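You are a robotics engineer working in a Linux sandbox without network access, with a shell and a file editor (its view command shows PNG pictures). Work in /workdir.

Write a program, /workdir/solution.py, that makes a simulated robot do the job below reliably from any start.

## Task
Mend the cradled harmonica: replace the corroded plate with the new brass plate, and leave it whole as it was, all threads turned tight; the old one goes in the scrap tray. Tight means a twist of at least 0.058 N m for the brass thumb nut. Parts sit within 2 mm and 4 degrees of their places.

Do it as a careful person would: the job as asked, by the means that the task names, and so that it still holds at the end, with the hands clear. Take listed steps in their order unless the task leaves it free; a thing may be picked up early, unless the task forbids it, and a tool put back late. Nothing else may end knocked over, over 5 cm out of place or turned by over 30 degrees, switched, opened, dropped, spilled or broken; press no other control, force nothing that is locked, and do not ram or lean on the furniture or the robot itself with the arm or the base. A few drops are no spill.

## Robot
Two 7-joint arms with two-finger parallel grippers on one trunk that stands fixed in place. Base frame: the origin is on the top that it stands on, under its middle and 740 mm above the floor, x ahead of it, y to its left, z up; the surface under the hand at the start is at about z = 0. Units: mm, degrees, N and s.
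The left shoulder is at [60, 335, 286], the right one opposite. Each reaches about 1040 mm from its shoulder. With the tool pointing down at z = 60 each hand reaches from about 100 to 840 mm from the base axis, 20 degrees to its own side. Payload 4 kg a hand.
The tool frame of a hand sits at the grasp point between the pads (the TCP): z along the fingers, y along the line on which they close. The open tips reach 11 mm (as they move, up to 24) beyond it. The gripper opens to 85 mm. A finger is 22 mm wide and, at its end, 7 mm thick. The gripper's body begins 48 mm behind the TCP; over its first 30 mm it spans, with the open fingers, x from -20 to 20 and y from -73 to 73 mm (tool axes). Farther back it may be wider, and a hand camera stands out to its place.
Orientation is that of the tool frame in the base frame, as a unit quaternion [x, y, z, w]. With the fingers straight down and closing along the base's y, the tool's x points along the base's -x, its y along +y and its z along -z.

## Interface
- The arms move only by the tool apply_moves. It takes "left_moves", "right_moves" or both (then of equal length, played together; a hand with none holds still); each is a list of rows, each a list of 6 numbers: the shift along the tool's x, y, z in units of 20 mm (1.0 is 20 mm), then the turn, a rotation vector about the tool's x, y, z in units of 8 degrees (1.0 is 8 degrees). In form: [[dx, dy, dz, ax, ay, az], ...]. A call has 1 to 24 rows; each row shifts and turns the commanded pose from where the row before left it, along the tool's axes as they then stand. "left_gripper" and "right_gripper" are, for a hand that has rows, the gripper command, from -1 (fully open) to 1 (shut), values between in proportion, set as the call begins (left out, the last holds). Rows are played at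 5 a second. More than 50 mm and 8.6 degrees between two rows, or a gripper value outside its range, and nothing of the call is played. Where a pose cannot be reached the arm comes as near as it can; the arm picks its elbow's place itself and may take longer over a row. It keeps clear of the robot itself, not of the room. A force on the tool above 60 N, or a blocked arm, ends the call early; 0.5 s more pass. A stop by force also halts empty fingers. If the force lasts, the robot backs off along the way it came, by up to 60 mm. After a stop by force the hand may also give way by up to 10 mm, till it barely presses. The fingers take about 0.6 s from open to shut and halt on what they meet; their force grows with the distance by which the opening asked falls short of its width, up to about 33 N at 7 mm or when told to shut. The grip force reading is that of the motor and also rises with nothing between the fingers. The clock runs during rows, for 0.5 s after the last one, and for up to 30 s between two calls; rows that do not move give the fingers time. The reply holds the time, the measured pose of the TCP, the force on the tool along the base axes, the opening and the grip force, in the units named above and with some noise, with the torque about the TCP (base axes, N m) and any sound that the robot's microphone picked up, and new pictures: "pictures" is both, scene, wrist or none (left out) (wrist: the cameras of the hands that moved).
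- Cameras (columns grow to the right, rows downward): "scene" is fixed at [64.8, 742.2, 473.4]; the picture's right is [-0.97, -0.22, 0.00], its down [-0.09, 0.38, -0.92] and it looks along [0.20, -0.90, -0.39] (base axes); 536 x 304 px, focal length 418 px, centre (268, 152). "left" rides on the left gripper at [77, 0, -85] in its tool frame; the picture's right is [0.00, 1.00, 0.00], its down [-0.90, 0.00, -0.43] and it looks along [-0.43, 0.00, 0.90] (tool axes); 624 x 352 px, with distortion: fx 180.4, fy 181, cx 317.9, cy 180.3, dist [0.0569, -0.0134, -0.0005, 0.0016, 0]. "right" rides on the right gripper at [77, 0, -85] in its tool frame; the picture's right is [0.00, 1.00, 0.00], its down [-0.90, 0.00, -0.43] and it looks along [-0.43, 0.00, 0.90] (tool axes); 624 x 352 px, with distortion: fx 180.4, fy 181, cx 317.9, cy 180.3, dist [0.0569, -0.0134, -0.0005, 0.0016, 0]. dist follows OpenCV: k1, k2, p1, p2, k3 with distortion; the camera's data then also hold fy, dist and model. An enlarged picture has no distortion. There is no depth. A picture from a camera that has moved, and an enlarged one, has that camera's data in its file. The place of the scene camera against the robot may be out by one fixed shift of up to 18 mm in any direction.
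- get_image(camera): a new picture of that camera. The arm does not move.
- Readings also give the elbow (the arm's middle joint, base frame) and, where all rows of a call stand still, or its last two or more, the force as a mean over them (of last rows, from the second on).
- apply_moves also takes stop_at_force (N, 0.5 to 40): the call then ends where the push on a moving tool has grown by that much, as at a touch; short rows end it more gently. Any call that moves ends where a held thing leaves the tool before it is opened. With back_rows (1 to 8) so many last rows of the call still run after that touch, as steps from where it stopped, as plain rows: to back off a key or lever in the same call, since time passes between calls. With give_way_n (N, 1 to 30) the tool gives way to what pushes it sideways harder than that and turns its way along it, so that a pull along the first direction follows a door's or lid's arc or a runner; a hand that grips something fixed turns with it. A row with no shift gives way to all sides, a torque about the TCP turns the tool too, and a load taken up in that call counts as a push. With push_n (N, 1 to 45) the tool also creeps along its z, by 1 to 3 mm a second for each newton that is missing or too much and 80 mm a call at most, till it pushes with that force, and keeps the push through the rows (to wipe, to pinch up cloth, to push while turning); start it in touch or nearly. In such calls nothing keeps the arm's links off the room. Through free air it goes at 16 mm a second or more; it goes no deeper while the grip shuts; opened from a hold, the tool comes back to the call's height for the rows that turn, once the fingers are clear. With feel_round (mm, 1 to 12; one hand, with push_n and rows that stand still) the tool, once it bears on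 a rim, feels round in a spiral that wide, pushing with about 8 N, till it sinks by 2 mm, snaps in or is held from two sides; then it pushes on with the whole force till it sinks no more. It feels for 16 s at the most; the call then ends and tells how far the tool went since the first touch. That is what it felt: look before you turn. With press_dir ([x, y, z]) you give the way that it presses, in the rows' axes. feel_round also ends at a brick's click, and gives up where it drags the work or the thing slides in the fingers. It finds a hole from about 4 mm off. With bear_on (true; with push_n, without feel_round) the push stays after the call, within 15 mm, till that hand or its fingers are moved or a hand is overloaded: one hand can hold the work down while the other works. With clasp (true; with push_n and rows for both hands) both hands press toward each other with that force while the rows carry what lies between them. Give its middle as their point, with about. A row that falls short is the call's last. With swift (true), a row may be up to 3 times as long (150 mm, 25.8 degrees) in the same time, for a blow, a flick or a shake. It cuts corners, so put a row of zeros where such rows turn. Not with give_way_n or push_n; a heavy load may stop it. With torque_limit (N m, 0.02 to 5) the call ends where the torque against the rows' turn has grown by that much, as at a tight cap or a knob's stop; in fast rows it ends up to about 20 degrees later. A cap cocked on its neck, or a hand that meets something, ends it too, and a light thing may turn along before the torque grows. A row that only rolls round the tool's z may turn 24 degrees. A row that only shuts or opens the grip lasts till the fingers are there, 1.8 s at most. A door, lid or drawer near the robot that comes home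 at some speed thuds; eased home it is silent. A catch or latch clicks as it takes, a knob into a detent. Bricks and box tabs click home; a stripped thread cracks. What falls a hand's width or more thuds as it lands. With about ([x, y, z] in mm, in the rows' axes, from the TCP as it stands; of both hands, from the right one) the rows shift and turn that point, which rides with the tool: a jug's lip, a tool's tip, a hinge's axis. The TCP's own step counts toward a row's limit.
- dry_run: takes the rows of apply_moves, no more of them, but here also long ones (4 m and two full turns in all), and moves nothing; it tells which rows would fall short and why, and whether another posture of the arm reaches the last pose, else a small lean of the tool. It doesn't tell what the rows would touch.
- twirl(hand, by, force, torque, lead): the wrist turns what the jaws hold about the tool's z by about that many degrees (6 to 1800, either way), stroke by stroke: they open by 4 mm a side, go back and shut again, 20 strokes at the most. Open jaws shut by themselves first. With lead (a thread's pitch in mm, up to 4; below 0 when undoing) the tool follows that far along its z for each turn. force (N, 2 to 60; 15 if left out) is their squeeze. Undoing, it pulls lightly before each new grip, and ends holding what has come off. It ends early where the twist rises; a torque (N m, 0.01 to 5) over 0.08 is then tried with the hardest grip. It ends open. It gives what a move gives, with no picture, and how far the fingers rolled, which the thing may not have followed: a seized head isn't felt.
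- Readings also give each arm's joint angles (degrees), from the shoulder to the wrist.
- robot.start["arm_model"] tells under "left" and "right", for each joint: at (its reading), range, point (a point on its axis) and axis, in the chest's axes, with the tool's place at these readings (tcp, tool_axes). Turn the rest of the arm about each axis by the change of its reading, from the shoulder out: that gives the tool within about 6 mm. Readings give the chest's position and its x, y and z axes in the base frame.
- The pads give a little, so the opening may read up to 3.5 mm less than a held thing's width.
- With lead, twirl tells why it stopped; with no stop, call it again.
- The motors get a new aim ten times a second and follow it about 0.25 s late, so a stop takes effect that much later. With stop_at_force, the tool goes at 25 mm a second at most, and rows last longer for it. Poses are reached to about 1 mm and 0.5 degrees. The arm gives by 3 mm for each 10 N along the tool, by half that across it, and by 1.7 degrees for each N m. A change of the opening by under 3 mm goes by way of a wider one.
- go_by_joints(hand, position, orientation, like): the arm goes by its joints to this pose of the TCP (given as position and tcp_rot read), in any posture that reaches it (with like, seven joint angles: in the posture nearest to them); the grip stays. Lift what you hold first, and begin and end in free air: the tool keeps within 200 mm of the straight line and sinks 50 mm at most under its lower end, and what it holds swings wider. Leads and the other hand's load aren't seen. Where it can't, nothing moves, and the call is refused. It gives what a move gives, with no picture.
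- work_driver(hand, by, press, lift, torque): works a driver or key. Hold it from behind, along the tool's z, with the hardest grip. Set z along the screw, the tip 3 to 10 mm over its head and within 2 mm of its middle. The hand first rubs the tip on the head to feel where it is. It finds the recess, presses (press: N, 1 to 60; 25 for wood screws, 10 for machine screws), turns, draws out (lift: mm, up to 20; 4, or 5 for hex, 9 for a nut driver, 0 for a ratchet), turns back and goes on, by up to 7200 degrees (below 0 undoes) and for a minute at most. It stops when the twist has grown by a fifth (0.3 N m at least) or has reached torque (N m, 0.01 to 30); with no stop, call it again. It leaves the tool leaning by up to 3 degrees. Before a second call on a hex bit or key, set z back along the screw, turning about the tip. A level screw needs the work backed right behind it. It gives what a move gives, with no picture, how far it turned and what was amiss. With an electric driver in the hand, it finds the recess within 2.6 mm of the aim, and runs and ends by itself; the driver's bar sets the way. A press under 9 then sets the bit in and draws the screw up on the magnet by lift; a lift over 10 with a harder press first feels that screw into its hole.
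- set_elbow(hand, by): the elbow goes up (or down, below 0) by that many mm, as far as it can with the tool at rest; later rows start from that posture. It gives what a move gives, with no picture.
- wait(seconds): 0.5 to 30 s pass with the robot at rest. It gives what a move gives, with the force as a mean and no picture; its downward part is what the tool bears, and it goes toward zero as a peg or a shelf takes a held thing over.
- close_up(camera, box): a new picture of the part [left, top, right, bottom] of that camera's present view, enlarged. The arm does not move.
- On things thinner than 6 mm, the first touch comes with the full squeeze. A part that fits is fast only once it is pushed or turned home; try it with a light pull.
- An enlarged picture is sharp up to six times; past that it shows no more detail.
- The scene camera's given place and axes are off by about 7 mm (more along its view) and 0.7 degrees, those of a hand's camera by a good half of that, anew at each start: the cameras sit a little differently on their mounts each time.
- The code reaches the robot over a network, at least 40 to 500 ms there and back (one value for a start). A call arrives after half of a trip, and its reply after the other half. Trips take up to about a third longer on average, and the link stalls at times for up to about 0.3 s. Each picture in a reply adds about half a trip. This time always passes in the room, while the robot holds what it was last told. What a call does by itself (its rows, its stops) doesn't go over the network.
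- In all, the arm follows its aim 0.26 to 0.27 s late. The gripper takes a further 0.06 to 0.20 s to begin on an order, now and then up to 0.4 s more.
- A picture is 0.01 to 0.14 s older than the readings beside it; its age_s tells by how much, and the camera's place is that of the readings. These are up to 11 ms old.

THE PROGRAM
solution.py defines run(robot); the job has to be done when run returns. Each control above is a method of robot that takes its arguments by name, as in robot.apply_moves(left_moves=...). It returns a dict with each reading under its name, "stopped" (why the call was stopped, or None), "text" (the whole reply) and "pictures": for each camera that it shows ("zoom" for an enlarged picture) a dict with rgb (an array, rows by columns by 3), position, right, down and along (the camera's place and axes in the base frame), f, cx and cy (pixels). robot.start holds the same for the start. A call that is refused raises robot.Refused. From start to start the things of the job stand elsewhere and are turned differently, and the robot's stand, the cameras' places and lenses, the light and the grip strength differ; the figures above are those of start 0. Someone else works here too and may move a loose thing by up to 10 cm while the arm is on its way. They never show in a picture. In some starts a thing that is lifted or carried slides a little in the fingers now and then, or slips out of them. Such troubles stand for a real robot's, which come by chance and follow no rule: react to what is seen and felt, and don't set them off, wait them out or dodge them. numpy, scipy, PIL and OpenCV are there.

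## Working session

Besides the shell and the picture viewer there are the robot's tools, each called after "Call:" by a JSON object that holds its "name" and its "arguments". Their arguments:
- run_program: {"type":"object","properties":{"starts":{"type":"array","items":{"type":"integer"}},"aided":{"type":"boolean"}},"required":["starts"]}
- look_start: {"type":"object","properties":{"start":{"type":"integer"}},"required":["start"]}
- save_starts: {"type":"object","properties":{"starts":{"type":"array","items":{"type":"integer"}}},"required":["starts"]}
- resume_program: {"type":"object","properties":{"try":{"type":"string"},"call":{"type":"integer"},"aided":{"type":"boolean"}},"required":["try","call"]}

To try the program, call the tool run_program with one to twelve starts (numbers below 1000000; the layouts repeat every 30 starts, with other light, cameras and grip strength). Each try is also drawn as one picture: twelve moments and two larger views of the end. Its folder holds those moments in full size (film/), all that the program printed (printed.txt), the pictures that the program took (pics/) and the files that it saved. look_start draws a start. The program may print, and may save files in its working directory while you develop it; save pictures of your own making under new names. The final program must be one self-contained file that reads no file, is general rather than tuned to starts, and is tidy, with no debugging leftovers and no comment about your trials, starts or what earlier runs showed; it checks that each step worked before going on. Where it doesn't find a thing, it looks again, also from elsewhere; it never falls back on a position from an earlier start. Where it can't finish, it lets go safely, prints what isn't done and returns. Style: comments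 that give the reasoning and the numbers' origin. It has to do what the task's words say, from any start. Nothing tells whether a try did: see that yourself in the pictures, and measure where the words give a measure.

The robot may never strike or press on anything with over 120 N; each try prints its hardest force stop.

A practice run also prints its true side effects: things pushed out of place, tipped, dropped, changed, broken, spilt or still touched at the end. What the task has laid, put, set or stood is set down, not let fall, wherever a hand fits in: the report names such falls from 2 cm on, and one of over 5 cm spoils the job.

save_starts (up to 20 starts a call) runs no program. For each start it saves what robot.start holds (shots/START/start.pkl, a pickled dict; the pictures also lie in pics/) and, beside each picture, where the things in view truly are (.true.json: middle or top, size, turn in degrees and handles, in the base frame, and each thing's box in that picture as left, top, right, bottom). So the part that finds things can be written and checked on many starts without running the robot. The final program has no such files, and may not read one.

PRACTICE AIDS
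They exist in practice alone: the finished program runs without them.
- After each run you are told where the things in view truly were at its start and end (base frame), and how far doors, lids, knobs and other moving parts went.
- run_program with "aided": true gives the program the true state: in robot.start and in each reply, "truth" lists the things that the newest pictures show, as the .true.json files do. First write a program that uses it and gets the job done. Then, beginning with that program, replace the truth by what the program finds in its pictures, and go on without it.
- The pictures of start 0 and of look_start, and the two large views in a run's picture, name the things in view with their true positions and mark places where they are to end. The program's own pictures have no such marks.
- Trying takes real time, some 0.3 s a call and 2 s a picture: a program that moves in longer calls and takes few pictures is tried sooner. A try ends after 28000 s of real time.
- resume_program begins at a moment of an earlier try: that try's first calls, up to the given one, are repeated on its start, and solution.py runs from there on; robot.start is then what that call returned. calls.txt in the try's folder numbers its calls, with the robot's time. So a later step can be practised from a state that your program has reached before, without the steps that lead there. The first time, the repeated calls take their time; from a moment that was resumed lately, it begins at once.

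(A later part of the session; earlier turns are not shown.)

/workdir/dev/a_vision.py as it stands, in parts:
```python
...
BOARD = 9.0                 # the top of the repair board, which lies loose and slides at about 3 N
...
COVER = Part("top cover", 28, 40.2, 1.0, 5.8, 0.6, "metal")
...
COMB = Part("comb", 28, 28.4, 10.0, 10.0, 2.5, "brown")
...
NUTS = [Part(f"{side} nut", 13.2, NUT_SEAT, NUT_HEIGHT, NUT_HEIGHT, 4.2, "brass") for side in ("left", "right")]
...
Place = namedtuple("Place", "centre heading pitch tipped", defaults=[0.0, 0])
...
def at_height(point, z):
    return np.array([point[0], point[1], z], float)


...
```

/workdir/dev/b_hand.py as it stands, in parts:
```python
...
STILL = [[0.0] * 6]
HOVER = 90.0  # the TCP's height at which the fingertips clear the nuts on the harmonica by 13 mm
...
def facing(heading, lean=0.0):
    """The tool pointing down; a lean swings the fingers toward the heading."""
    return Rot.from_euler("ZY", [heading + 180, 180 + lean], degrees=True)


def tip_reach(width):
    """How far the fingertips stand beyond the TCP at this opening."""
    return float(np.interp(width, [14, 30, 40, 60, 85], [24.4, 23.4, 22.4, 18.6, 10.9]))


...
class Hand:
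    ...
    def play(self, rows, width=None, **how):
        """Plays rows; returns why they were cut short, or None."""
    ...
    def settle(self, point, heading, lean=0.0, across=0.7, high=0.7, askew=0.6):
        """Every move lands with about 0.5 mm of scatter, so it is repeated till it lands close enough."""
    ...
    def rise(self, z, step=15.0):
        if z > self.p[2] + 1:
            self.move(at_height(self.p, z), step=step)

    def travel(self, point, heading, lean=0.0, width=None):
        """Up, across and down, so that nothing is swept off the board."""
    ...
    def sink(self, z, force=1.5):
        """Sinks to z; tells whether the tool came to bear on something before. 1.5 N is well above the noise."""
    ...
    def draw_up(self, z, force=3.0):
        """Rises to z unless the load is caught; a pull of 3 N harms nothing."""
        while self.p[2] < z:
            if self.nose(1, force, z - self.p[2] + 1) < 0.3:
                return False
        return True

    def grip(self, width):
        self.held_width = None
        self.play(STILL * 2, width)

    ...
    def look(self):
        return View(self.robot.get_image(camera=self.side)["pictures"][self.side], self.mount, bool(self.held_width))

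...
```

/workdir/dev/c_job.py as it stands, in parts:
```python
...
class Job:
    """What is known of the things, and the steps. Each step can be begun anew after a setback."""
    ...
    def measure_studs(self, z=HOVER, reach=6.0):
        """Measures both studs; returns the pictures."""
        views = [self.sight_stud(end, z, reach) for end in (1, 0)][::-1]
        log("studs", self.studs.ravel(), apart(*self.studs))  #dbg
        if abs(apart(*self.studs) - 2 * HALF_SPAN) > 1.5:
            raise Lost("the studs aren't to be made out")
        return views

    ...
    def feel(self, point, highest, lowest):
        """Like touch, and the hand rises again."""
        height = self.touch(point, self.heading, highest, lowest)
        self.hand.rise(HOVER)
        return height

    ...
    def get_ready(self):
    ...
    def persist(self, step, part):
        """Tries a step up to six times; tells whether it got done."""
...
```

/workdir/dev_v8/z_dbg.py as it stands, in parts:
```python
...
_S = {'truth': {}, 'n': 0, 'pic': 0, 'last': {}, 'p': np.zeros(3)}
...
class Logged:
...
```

View /workdir/runs/063_start115/film.png

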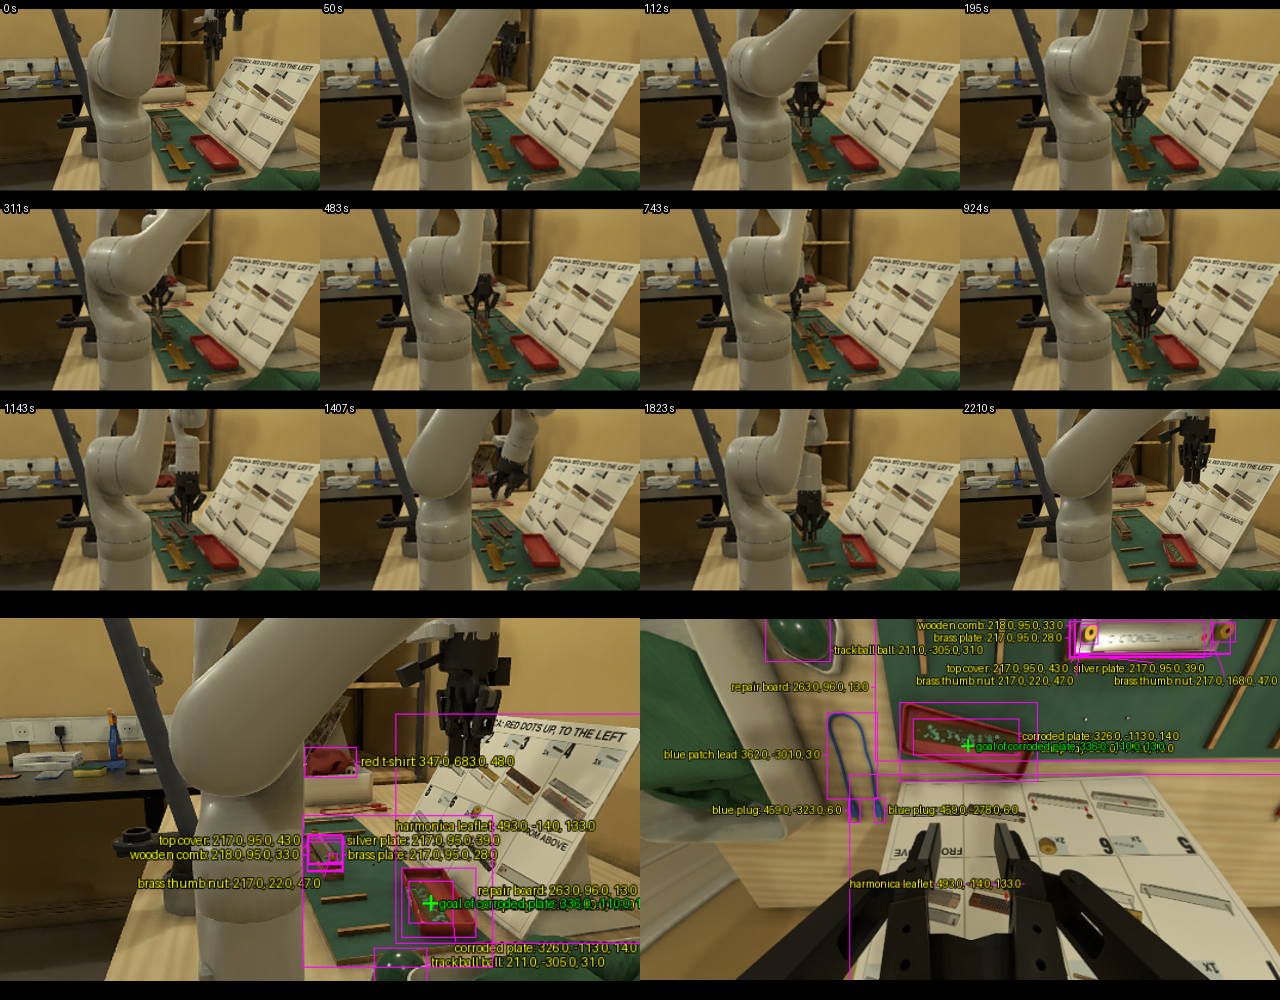

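View /workdir/runs/063_start124/film.png

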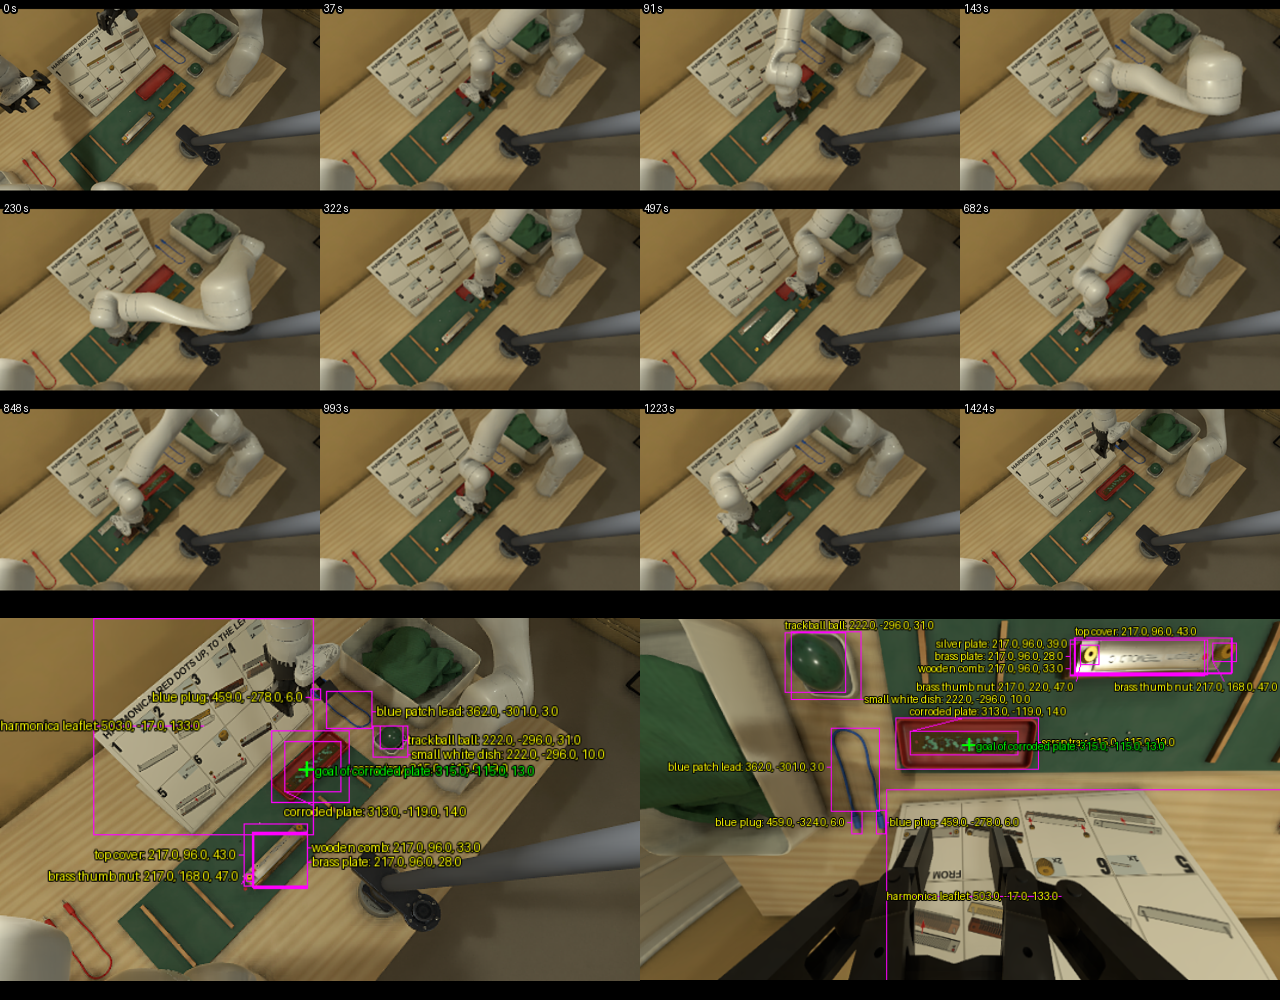

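```bash
cd /workdir && head -5 runs/063_start115/calls.txt | cut -c1-300; wc -l runs/063_start115/calls.txt runs/063_start124/calls.txt; ls runs/063_start115/pics | grep png | tr '\n' ' ' | cut -c1-3000; echo; ls runs/063_start124/pics | grep png | tr '\n' ' '; cat mont.py; cat lg.sh
```

```text
1 1.1 s apply_moves
2 7.7 s go_by_joints
3 10.3 s apply_moves
4 10.6 s get_image
5 13.9 s apply_moves
 1094 runs/063_start115/calls.txt
  765 runs/063_start124/calls.txt
 1859 total
000_left.png 000_right.png 000_scene.png 005_right.png 008_right.png 010_zoom.png 012_zoom.png 015_zoom.png 018_zoom.png 021_zoom.png 023_zoom.png 027_zoom.png 031_zoom.png 034_zoom.png 037_zoom.png 041_right.png 043_zoom.png 057_zoom.png 061_zoom.png 1015_zoom.png 1016_zoom.png 1073_zoom.png 1075_zoom.png 1091_zoom.png 1092_zoom.png 1148_zoom.png 1150_zoom.png 1159_zoom.png 1161_zoom.png 1164_right.png 123_zoom.png 127_zoom.png 173_zoom.png 176_zoom.png 179_zoom.png 205_zoom.png 206_zoom.png 208_zoom.png 218_zoom.png 220_zoom.png 240_zoom.png 241_zoom.png 243_zoom.png 254_zoom.png 257_zoom.png 259_zoom.png 271_zoom.png 272_zoom.png 274_zoom.png 285_right.png 288_zoom.png 290_zoom.png 301_zoom.png 306_zoom.png 307_zoom.png 309_zoom.png 315_right.png 317_zoom.png 319_right.png 322_zoom.png 324_zoom.png 326_zoom.png 328_zoom.png 330_zoom.png 332_zoom.png 335_right.png 337_zoom.png 339_zoom.png 342_zoom.png 344_zoom.png 346_zoom.png 348_zoom.png 350_zoom.png 352_right.png 354_zoom.png 356_zoom.png 358_zoom.png 360_zoom.png 363_zoom.png 365_zoom.png 367_right.png 369_zoom.png 371_zoom.png 373_zoom.png 375_zoom.png 377_zoom.png 379_zoom.png 431_zoom.png 433_right.png 435_zoom.png 437_zoom.png 439_zoom.png 441_zoom.png 465_zoom.png 467_zoom.png 470_zoom.png 472_zoom.png 495_zoom.png 497_zoom.png 499_zoom.png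 501_zoom.png 536_zoom.png 538_zoom.png 540_zoom.png 542_zoom.png 567_zoom.png 569_zoom.png 571_zoom.png 573_zoom.png 596_zoom.png 598_zoom.png 600_zoom.png 603_zoom.png 635_zoom.png 637_zoom.png 639_zoom.png 641_zoom.png 657_right.png 659_zoom.png 661_zoom.png 663_zoom.png 665_right.png 668_zoom.png 670_zoom.png 672_zoom.png 674_zoom.png 685_zoom.png 687_zoom.png 689_zoom.png 691_zoom.png 698_zoom.png 700_zoom.png 703_zoom.png 705_zoom.png 712_zoom.png 714_zoom.png 716_zoom.png 718_zoom.png 725_zoom.png 727_zoom.png 729_zoom.png 731_zoom.png 758_zoom.png 760_zoom.png 762_zoom.png 764_zoom.png 772_zoom.png 774_zoom.png 776_zoom.png 778_zoom.png 785_zoom.png 787_zoom.png 789_zoom.png 791_zoom.png 804_right.png 819_right.png 822_zoom.png 824_zoom.png 826_zoom.png 828_zoom.png 830_zoom.png 832_zoom.png 844_zoom.png 845_zoom.png 846_zoom.png 868_zoom.png 870_zoom.png 872_zoom.png 875_right.png 877_zoom.png 879_zoom.png 881_zoom.png 883_zoom.png 898_zoom.png 899_zoom.png 900_zoom.png 913_zoom.png 915_zoom.png 917_zoom.png 919_zoom.png 921_zoom.png 923_zoom.png 936_zoom.png 937_zoom.png 938_zoom.png 949_zoom.png 952_zoom.png 954_zoom.png 956_zoom.png 958_zoom.png 960_zoom.png 973_zoom.png 974_zoom.png 975_zoom.png 997_zoom.png 999_zoom.png 

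000_left.png 000_right.png 000_scene.png 005_right.png 008_right.png 010_zoom.png 012_zoom.png 015_zoom.png 018_zoom.png 021_zoom.png 023_zoom.png 027_zoom.png 031_zoom.png 034_zoom.png 037_zoom.png 040_right.png 043_zoom.png 058_zoom.png 062_zoom.png 114_zoom.png 118_zoom.png 169_zoom.png 173_zoom.png 175_zoom.png 192_zoom.png 193_zoom.png 195_zoom.png 213_zoom.png 216_zoom.png 218_zoom.png 220_zoom.png 243_zoom.png 246_right.png 249_zoom.png 251_zoom.png 253_zoom.png 255_zoom.png 258_zoom.png 260_zoom.png 262_right.png 264_zoom.png 266_zoom.png 268_zoom.png 270_zoom.png 272_zoom.png 274_zoom.png 278_right.png 281_zoom.png 283_zoom.png 285_zoom.png 287_zoom.png 290_right.png 294_zoom.png 296_zoom.png 298_zoom.png 300_zoom.png 302_zoom.png 310_zoom.png 313_zoom.png 315_zoom.png 317_zoom.png 319_zoom.png 321_zoom.png 323_zoom.png 325_zoom.png 348_zoom.png 351_zoom.png 353_zoom.png 376_zoom.png 377_zoom.png 379_zoom.png 389_right.png 392_zoom.png 395_zoom.png 418_zoom.png 423_zoom.png 424_zoom.png 427_zoom.png 429_right.png 441_right.png 445_zoom.png 447_zoom.png 449_zoom.png 451_zoom.png 453_zoom.png 455_zoom.png 470_zoom.png 471_zoom.png 472_zoom.png 487_zoom.png 489_zoom.png 491_zoom.png 493_zoom.png 495_zoom.png 497_zoom.png 510_zoom.png 511_zoom.png 512_zoom.png 530_zoom.png 532_zoom.png 534_zoom.png 536_zoom.png 538_zoom.png 540_zoom.png 552_zoom.png 553_zoom.png 554_zoom.png 582_zoom.png 584_zoom.png 586_zoom.png 588_zoom.png 590_zoom.png 592_zoom.png 606_zoom.png 607_zoom.png 608_zoom.png 618_zoom.png 620_zoom.png 636_zoom.png 637_zoom.png 708_zoom.png 710_zoom.png 721_zoom.png 724_zoom.png 726_zoom.png 728_zoom.png 750_zoom.png 751_zoom.png 810_zoom.png 812_zoom.png 821_zoom.png 823_zoom.png 826_right.png import sys
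from PIL import Image, ImageDraw
def mont(files,out,cols=2,rot=False,scale=1):
    ims=[Image.open(f).convert('RGB') for f in files]
    if rot: ims=[i.rotate(180) for i in ims]
    if scale!=1: ims=[i.resize((int(i.width*scale),int(i.height*scale)),Image.LANCZOS) for i in ims]
    w=max(i.width for i in ims);h=max(i.height for i in ims)
    W=Image.new('RGB',(w*cols,h*((len(ims)+cols-1)//cols)))
    for k,(i,f) in enumerate(zip(ims,files)):
        ImageDraw.Draw(i).text((3,3),'/'.join(f.split('/')[-3:]).replace('pics/',''),fill=(255,0,255))
        W.paste(i,(w*(k%cols),h*(k//cols)))
    W.save(out)
if __name__=='__main__':
    a=sys.argv[1:]; rot='-r' in a; a=[x for x in a if x!='-r']
    cols=2;scale=1
    if a[0].startswith('-c'): cols=int(a[0][2:]); a=a[1:]
    if a[0].startswith('-s'): scale=float(a[0][2:]); a=a[1:]
    mont(a[1:],a[0],cols,rot,scale)
#!/bin/bash
# summary of a run's log
for d in "$@"; do echo "== $d"; grep -E "${P:-SETBACK|JUMP|measure|twirl|felt|^fit|overlap|set down|in tray|nut foot|tray sides|touch}" $d/log.txt | cut -c1-${W:-170}; done
```

```bash
cd /workdir && P=runs/063_start124/pics; python3 mont.py -r -c3 -s0.7 /tmp/m124.png $P/173_zoom.png $P/175_zoom.png $P/192_zoom.png $P/193_zoom.png $P/195_zoom.png $P/213_zoom.png $P/216_zoom.png $P/218_zoom.png $P/220_zoom.png $P/243_zoom.png $P/246_right.png $P/249_zoom.png; P=runs/063_start115/pics; python3 mont.py -r -c3 -s0.8 /tmp/m115.png $P/285_right.png $P/315_right.png $P/319_right.png $P/433_right.png $P/657_right.png $P/665_right.png $P/804_right.png $P/819_right.png $P/875_right.png
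```

```text
(no output)
```

View /tmp/m124.png

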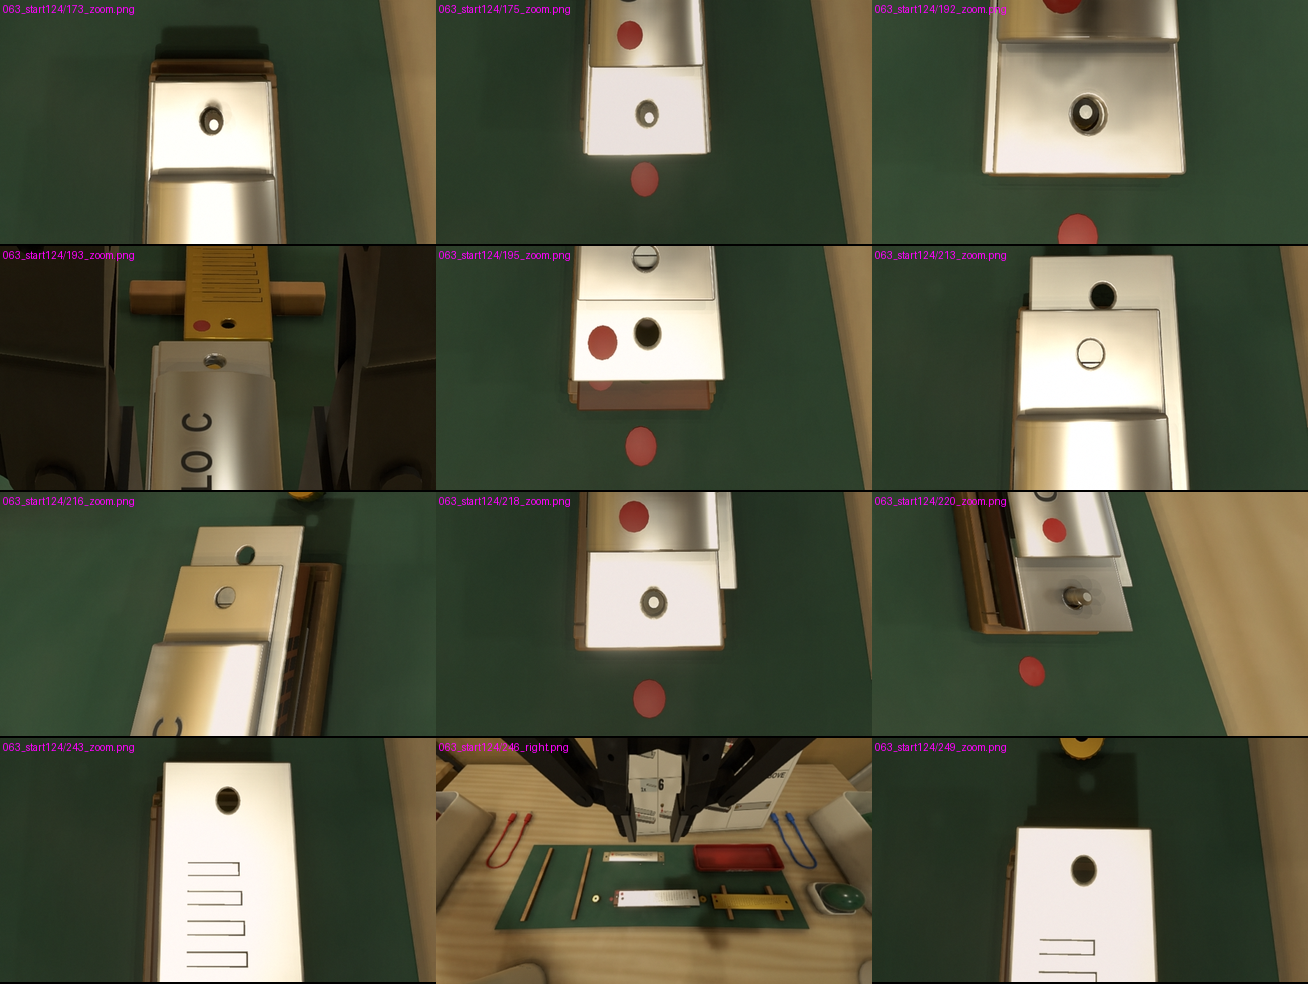

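View /tmp/m115.png

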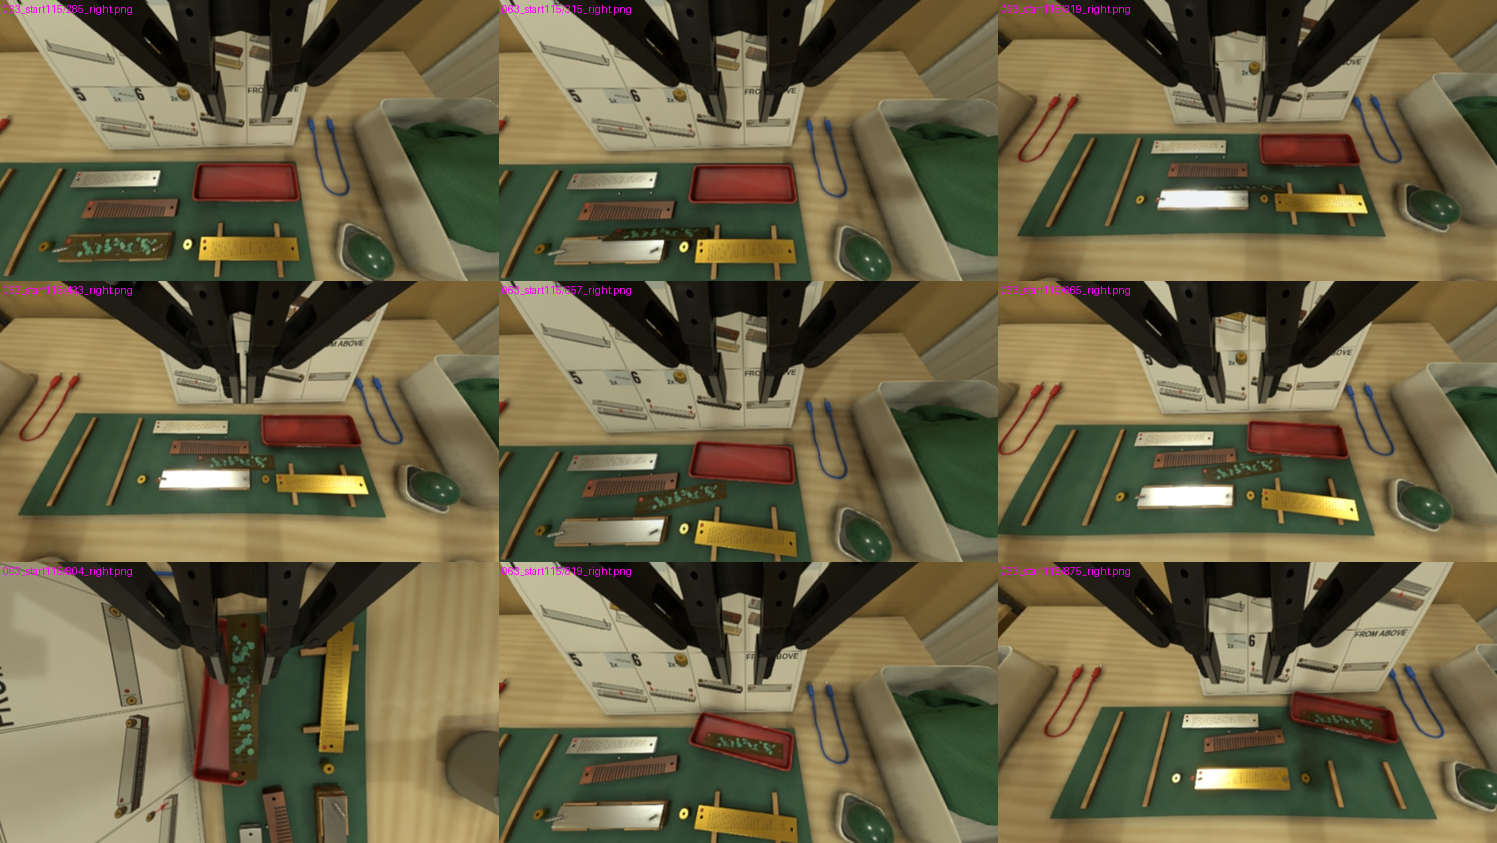

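```bash
cd /workdir && cat dev/z_dbg.py; cat build.sh; cat ed.py; ls runs | tr '\n' ' ' | tail -c 1500; echo; cat dev/x16.py; cat dev/x15.py
```

```text
np.set_printoptions(precision=2, suppress=True, linewidth=200)
_LOG = open('log.txt', 'w', buffering=1)
_S = {'truth': {}, 'n': 0, 'pic': 0, 'last': {}, 'p': np.zeros(3)}
def log(*a):
    print(*[round(float(x), 3) if isinstance(x, (float, np.floating)) else x for x in a], file=_LOG)
def trace(h, rows, width, how):
    l = h.reply
    ex = [x[:160] for x in l['text'].split('\n') if x and not x.startswith(('left_', 'right_', 'clock', 'chest', 'left joints', 'right joints'))]
    log('  #%d t%.0f n%d' % (_S['n'], l['clock'], len(rows)), {k[:6]: (round(v, 2) if isinstance(v, float) else v) for k, v in how.items() if k != 'press_dir'} or '', 'p' if h.side=='right' else 'LEFT', h.p.round(1), 'h%.1f' % h.heading, 'F', h.force.round(1), 'T', l[h.side+'_torque'], 'w', h.width, 'g', l[h.side+'_grasp_force'], 'J', [int(v) for v in l[h.side+'_joint angles']], ex or '')
def _short(x):
    w = x['name'].split()
    return '%s %s y%d t%d z%s' % (w[0][:4] + w[-1][:1], [int(v) for v in x['centre']], x['yaw'], x['tilt'], [int(v) for v in x['foot_top_z']])
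class Logged:
    def __init__(s, r): s.r = r; s.start = r.start; s.Refused = r.Refused
    def __getattr__(s, k):
        f = getattr(s.r, k)
        def g(**a):
            rep = f(**a); _S['n'] += 1
            if rep.get('truth'):
                _S['truth'] = rep['truth']
                if 'right_position' in rep: _S['p'] = np.array(rep['right_position'])
                for x in rep['truth']:
                    if 'yaw' not in x or not any(n in x['name'] for n in ('plate', 'comb', 'cover', 'board', 'scrap tray')): continue
                    old = _S.setdefault('pos', {}).get(x['name']); _S['pos'][x['name']] = x['centre']
                    if old and apart(old, x['centre']) > 5 and apart(x['centre'], _S['p']) > 8 and x['centre'][2] < 50:
                        log('JUMP', x['name'], old, '->', _short(x), 'call', _S['n'], 'hand', _S['p'])
                nuts = [x for x in rep['truth'] if 'nut' in x['name']]
                for x in nuts:
                    seen = _S.setdefault('nuts', [])
                    if min([apart(x['centre'], q) for q in seen] + [99]) > 5 and apart(x['centre'], _S['p']) > 8 and len(seen) > 1:
                        log('JUMP nut', _short(x), 'call', _S['n'], 'hand', _S['p'])
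                    seen.append(x['centre'])
            if k in ('get_image', 'close_up'): log('  #%d %s' % (_S['n'], k), a.get('box', ''))
            return rep
        return g
def state(job):
    now = sorted(_short(x) for x in _S['truth'] if 'centre' in x and any(n in x['name'] for n in ('plate', 'comb', 'cover', 'nut', 'board', 'scrap tray')))
    log('TRUE', ' | '.join(x for x in now if x not in _S['last']))
    _S['last'] = set(now)
#!/bin/bash
cd /workdir
if [ "$1" = final ]; then cat dev/a_vision.py dev/b_hand.py dev/c_job.py | grep -v '#dbg$' > solution.py
else cat dev/a_vision.py dev/b_hand.py dev/c_job.py dev/z_dbg.py $1 > solution.py; fi
python3 -m py_compile solution.py && echo built
def edit(p, pairs):
    s = open(p).read()
    for a, b in pairs:
        assert s.count(a) == 1, (s.count(a), a)
        s = s.replace(a, b)
    open(p, 'w').write(s)
_start30 032_start37 032_start44 033_start30 033_start32 033_start34 033_start39 034_start32 034_start35 034_start37 034_start41 035_start15 035_start19 035_start20 035_start21 035_start22 035_start23 036_start21 037_start21 037_start24 037_start25 038_start26 038_start28 038_start31 039_start26 039_start28 039_start31 040_start26 040_start28 041_start26 041_start28 042_start26 043_start26 044_start26 045_start26 046_start13 046_start26 046_start28 047_start13 047_start26 048_start13 049_start13 049_start28 049_start3 050_start13 050_start15 050_start19 050_start20 050_start21 050_start22 050_start23 050_start24 050_start25 050_start26 050_start28 050_start31 051_start13 051_start20 052_start13 052_start19 052_start28 052_start3 052_start31 052_start5 053_start10 053_start13 053_start16 053_start19 053_start28 053_start3 053_start5 053_start7 054_start19 054_start5 055_start60 055_start61 055_start62 055_start63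 055_start64 055_start65 055_start66 055_start67 055_start68 055_start69 055_start70 055_start71 056_start5 057_start5 058_start1 058_start2 058_start5 058_start8 059_start64 059_start66 060_start64 060_start66 061_start102 061_start103 061_start104 061_start105 061_start106 061_start107 061_start108 061_start109 061_start110 061_start111 061_start112 061_start113 062_start103 062_start106 062_start109 062_start113 063_start114 063_start115 063_start116 063_start117 063_start118 063_start119 063_start120 063_start121 063_start122 063_start123 063_start124 063_start125 

# deep grips on the old plate; a shove before the last step
def run(robot):
    robot = Logged(robot)
    job = Job(robot); hand = job.hand
    persist, leaves = job.persist, job.leaves_studs
    def my_leaves(part):
        tip = job.studs[1] - [0, 0, 8]
        log('before'); stud_shows(hand.look_at(tip), tip, 6, job.heading)
        ok = leaves(part); state(job)
        return ok
    job.leaves_studs = my_leaves
    def my_persist(step, part):
        if hand.reply['clock'] > 2000: raise Trouble('END')
        if step.__name__ == 'scrap' and OLD not in job.places:
            z = hand.z_error
            hand.correct_height(-1.2)
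            ok = persist(step, part)
            hand.correct_height(z - hand.z_error)
            return ok
        if step.__name__ == 'straighten':
            persist(step, part)
            home = job.home
            rng = np.random.default_rng(int(hand.reply['clock']))
            job.home = home + [*rng.uniform(-3, 3, 2), 0]
            persist(step, part)
            job.home = home
        return persist(step, part)
    job.persist = my_persist
    job.mend()

def run(robot):
    robot = Logged(robot)
    job = Job(robot); hand = job.hand
    job.get_ready()
    def yaw(nut):
        hand.look()
        n = min([x for x in _S['truth'] if 'nut' in x['name']], key=lambda x: apart(x['centre'], job.studs[NUTS.index(nut)]))
        c = [x for x in _S['truth'] if 'top cover' in x['name']][0]
        return n['yaw'] - c['yaw']
    for nut in NUTS:
        job.reach_for(nut, 90 - SWING)
        job.regrip(nut, 90 - SWING, 0)
        hand.roll(-2 * SWING); hand.grip(22); hand.rise(HOVER)
        job.screw_on(nut)
        job.reach_for(nut, 120)
        out = ['start %d' % yaw(nut)]
        for limit in (0.04, 0.06, 0.06, 0.08, 0.1, 0.13, 0.16):
            job.regrip(nut, 120, 0)
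            hand.play(STILL * 5); h0 = hand.heading
            stop = hand.play([[0, 0, 0, 0, 0, 0.08]] * 24, torque_limit=limit); hand.anchor()
            h1 = hand.heading
            hand.grip(21)
            out.append('| %.2f: %s hand %.1f nut %d' % (limit, 'stop' if stop else 'FREE', h0 - h1, yaw(nut)))
        print(nut.name, 'g', hand.reply['right_grasp_force'], ' '.join(out))
        hand.grip(22); hand.rise(HOVER)
```

```bash
cd /workdir && grep -l "came up with the top cover" runs/*/printed.txt runs/*/log.txt 2>/dev/null; for d in runs/0[3-6]*; do [ -f $d/solution.py ] && echo "$d $(grep -h '^COVER = ' $d/solution.py | cut -c1-80)"; done | awk '{k=$2$3$4$5$6$7$8$9$10$11; if(k!=p) print; p=k}'; ls runs/*/log.txt | wc -l; f=$(ls runs/05*/log.txt | tail -1); echo $f; head -c 3000 $f
```

```text
runs/063_start124/printed.txt
runs/030_start30 COVER = Part("top cover", 28, 40.2, 1.0, 5.8, 0.6, "metal")
runs/036_start21 
runs/037_start21 COVER = Part("top cover", 28, 40.2, 1.0, 5.8, 0.6, "metal")
143
runs/059_start66/log.txt
  #1 t1 n1  LEFT [458.8 290.3 339.8] h180.0 F [-0.2 -0.4  0.6] T [-0.01, 0.0, -0.02] w 85.3 g 0.0 J [-42, 30, -79, 84, 29, 89, 144] 
  #2 t7 n0 {'swing': 1} LEFT [290.1 569.7 340.4] h0.0 F [-0.1  0.4 -0.2] T [-0.03, -0.02, -0.01] w 85.3 g 0.2 J [-53, 3, -7, 96, 0, 79, 45] 
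  #3 t8 n1  p [ 435.3 -148.8  310.4] h180.0 F [ 0.2  0.  -1.5] T [0.0, -0.03, -0.02] w 85.5 g 0.0 J [-1, 19, -37, 87, 11, 77, 142] 
  #4 t12 n11  p [289.6  29.5 234.4] h180.0 F [0.2 1.  0. ] T [-0.01, 0.0, -0.01] w 85.5 g 0.1 J [29, 25, -40, 94, 17, 66, 106] 
  #5 get_image 
boxes metal [('0.92', array([219.14,  98.75,  30.  ]), 90.0), ('0.70', array([219.14, 117.83,  30.  ]), 90.0), ('0.70', array([219.14,  79.67,  30.  ]), 90.0)]
  #6 t16 n6 {'right_': 0.15} p [291.9  98.5 149.8] h180.1 F [-0.3 -0.7 -0.1] T [-0.02, -0.01, 0.01] w 36.5 g 0.0 J [39, 38, -35, 90, 24, 59, 97] 
  #7 get_image 
boxes metal [('0.81', array([217.94,  98.75,  44.  ]), 90.0)]
  #8 t18 n4 {'right_': -0.41} p [290.3  24.4 152.6] h180.0 F [-1.3  0.8  0.5] T [-0.02, 0.03, 0.02] w 60.6 g 0.1 J [30, 31, -37, 103, 23, 53, 101] 
  #9 close_up [267, 62, 371, 134]
ring (2.25, 6.6) score 0.94 at [219.14  25.    52.2 ] from [217.94  25.75  52.2 ]
  #10 t20 n4 {'right_': -0.41} p [291.3  24.4  91.8] h180.0 F [-0.4 -0.7 -0.1] T [-0.01, 0.0, 0.0] w 60.6 g 0.1 J [33, 37, -33, 107, 28, 44, 96] 
  #11 close_up [266, 51, 370, 141]
ring (2.25, 6.6) score 0.93 at [218.78  24.68  52.2 ] from [219.08  24.83  52.2 ]
  #12 t23 n5 {'right_': -0.41} p [209.1  24.1  97.5] h180.1 F [ 0.  -0.6 -0.1] T [-0.03, 0.01, 0.0] w 60.6 g 0.0 J [43, 32, -33, 114, 26, 40, 87] 
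  #13 close_up [266, 170, 370, 242]
ring (2.25, 6.6) score 0.88 at [212.73  24.54  52.2 ] from [218.43  24.09  52.2 ]
  #14 t25 n4  p [208.7  24.2  96.9] h89.4 F [-0.9 -1.3 -0.9] T [0.04, -0.04, -0.01] w 60.6 g 0.0 J [90, 30, 33, 116, -25, 40, 48] 
  #15 t27 n5 {'right_': -0.41} p [162.3 -55.7  92.5] h89.8 F [ 0.4  1.  -0.4] T [-0.08, 0.0, 0.0] w 60.6 g 0.1 J [95, 22, 32, 132, -23, 30, 45] 
  #16 close_up [349, 39, 454, 130]
ring (2.25, 6.6) score 0.90 at [219.51  21.65  52.2 ] from [216.96  24.2   52.2 ]
  #17 t30 n6 {'right_': -0.41} p [272.8 -58.5  92.2] h89.8 F [ 0.2  0.3 -0.2] T [0.02, 0.0, -0.01] w 60.6 g 0.1 J [76, 27, 32, 123, -24, 35, 63] 
  #18 close_up [185, 42, 289, 130]
ring (2.25, 6.6) score 0.87 at [217.67  21.49  52.2 ] from [217.07  21.49  52.2 ]
  #19 t33 n8 {'right_': -0.41} p [216.5  81.3  91.5] h90.2 F [-0.5  0.3  0.3] T [0.01, -0.01, 0.0] w 60.6 g 0.0 J [91, 36, 32, 105, -26, 45, 45] 
  #20 close_up [270, 212, 374, 284]
ring (2.25, 6.6) score 0.99 at [217.15  21.57  52.2 ] from [217.15  21.42  52.2 ]
  #21 t36 n4  p [216.4  81.7  92.4] h9.6 F [0.1 0.2 0.6] T [0.02, 0.0, -0.01] w 60.6 g 0.2 J [108, 47, 63, 106, -50, 59, -13] 
  #22 t37 n4 {'right_': -0.41} p [187.3  16.3  92.7] h10.0 F [-0.7  0.1 -0.1] T [-0.01, 0.01, -0.02] w 60.6 g 0.1 J [113, 40, 65, 120, -49, 51, -8] 
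  #23 close_up [270, 124, 374, 198]
ring (2.25, 6.6) score 0.86 at [217.48  21
```

```bash
cd /workdir && cat > dev/x17.py <<'EOF'

# range of fingertip heights at which the cover alone comes up
def run(robot):
    robot = Logged(robot)
    job = Job(robot); hand = job.hand
    job.get_ready()
    print('z_error %.2f' % hand.z_error)
    print('board again', ['%.2f' % job.feel(job.spots[COMB].centre, BOARD + 4, BOARD - 4) for _ in range(2)])
    print('cover top (46.0)', ['%.2f' % job.feel(job.middle, 49, 40) for _ in range(3)])
    for nut in NUTS[::-1]:
        job.persist(job.unscrew, nut)
    job.measure_studs()
    part = COVER
    def z_of(name):
        x = [x for x in _S['truth'] if name in x['name']]
        return '%s t%d' % (x[0]['centre'][2], x[0]['tilt']) if x else '?'
    for side, tips in [(0, t) for t in (3.6, 3.0, 2.4, 1.8, 1.2, 0.6, 0.3, 0.0, -0.4, -0.8)] + [(s, t) for t in (1.2, 0.6) for s in (1, -1)]:
        try:
            place = Place(at_height(job.middle, part.seat), job.heading)
            point = place.centre - facing(place.heading).apply([0, side, tips + tip_reach(part.width)])
            hand.travel(point + [0, 0, 10], place.heading, width=part.width + 6)
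            hand.settle(point, place.heading, across=0.5, high=0.3, askew=0.3)
            z0 = hand.p[2]
            hand.grip(part.width - 7); hand.play(STILL * 2)
            w, z1 = hand.width, hand.p[2]
            hand.draw_up(z1 + 3.5)
            hand.play(STILL * 6)
            F = hand.force
            hand.look()
            print('side %d tips %.1f was %.2f w %.1f/%.1f up %.1f F %s cover %s silver %s' % (side, tips, z0 - part.seat - tip_reach(28), w, hand.width, hand.p[2] - z1, F, z_of('top cover'), z_of('silver')))
            hand.sink(point[2] - 3)
            hand.grip(part.width + 8)
        except Trouble as t:
            print(tips, 'trouble', t)
            hand.grip(part.width + 8)
    hand.rise(HOVER)
EOF
./build.sh dev/x17.py
```

```text
built
```

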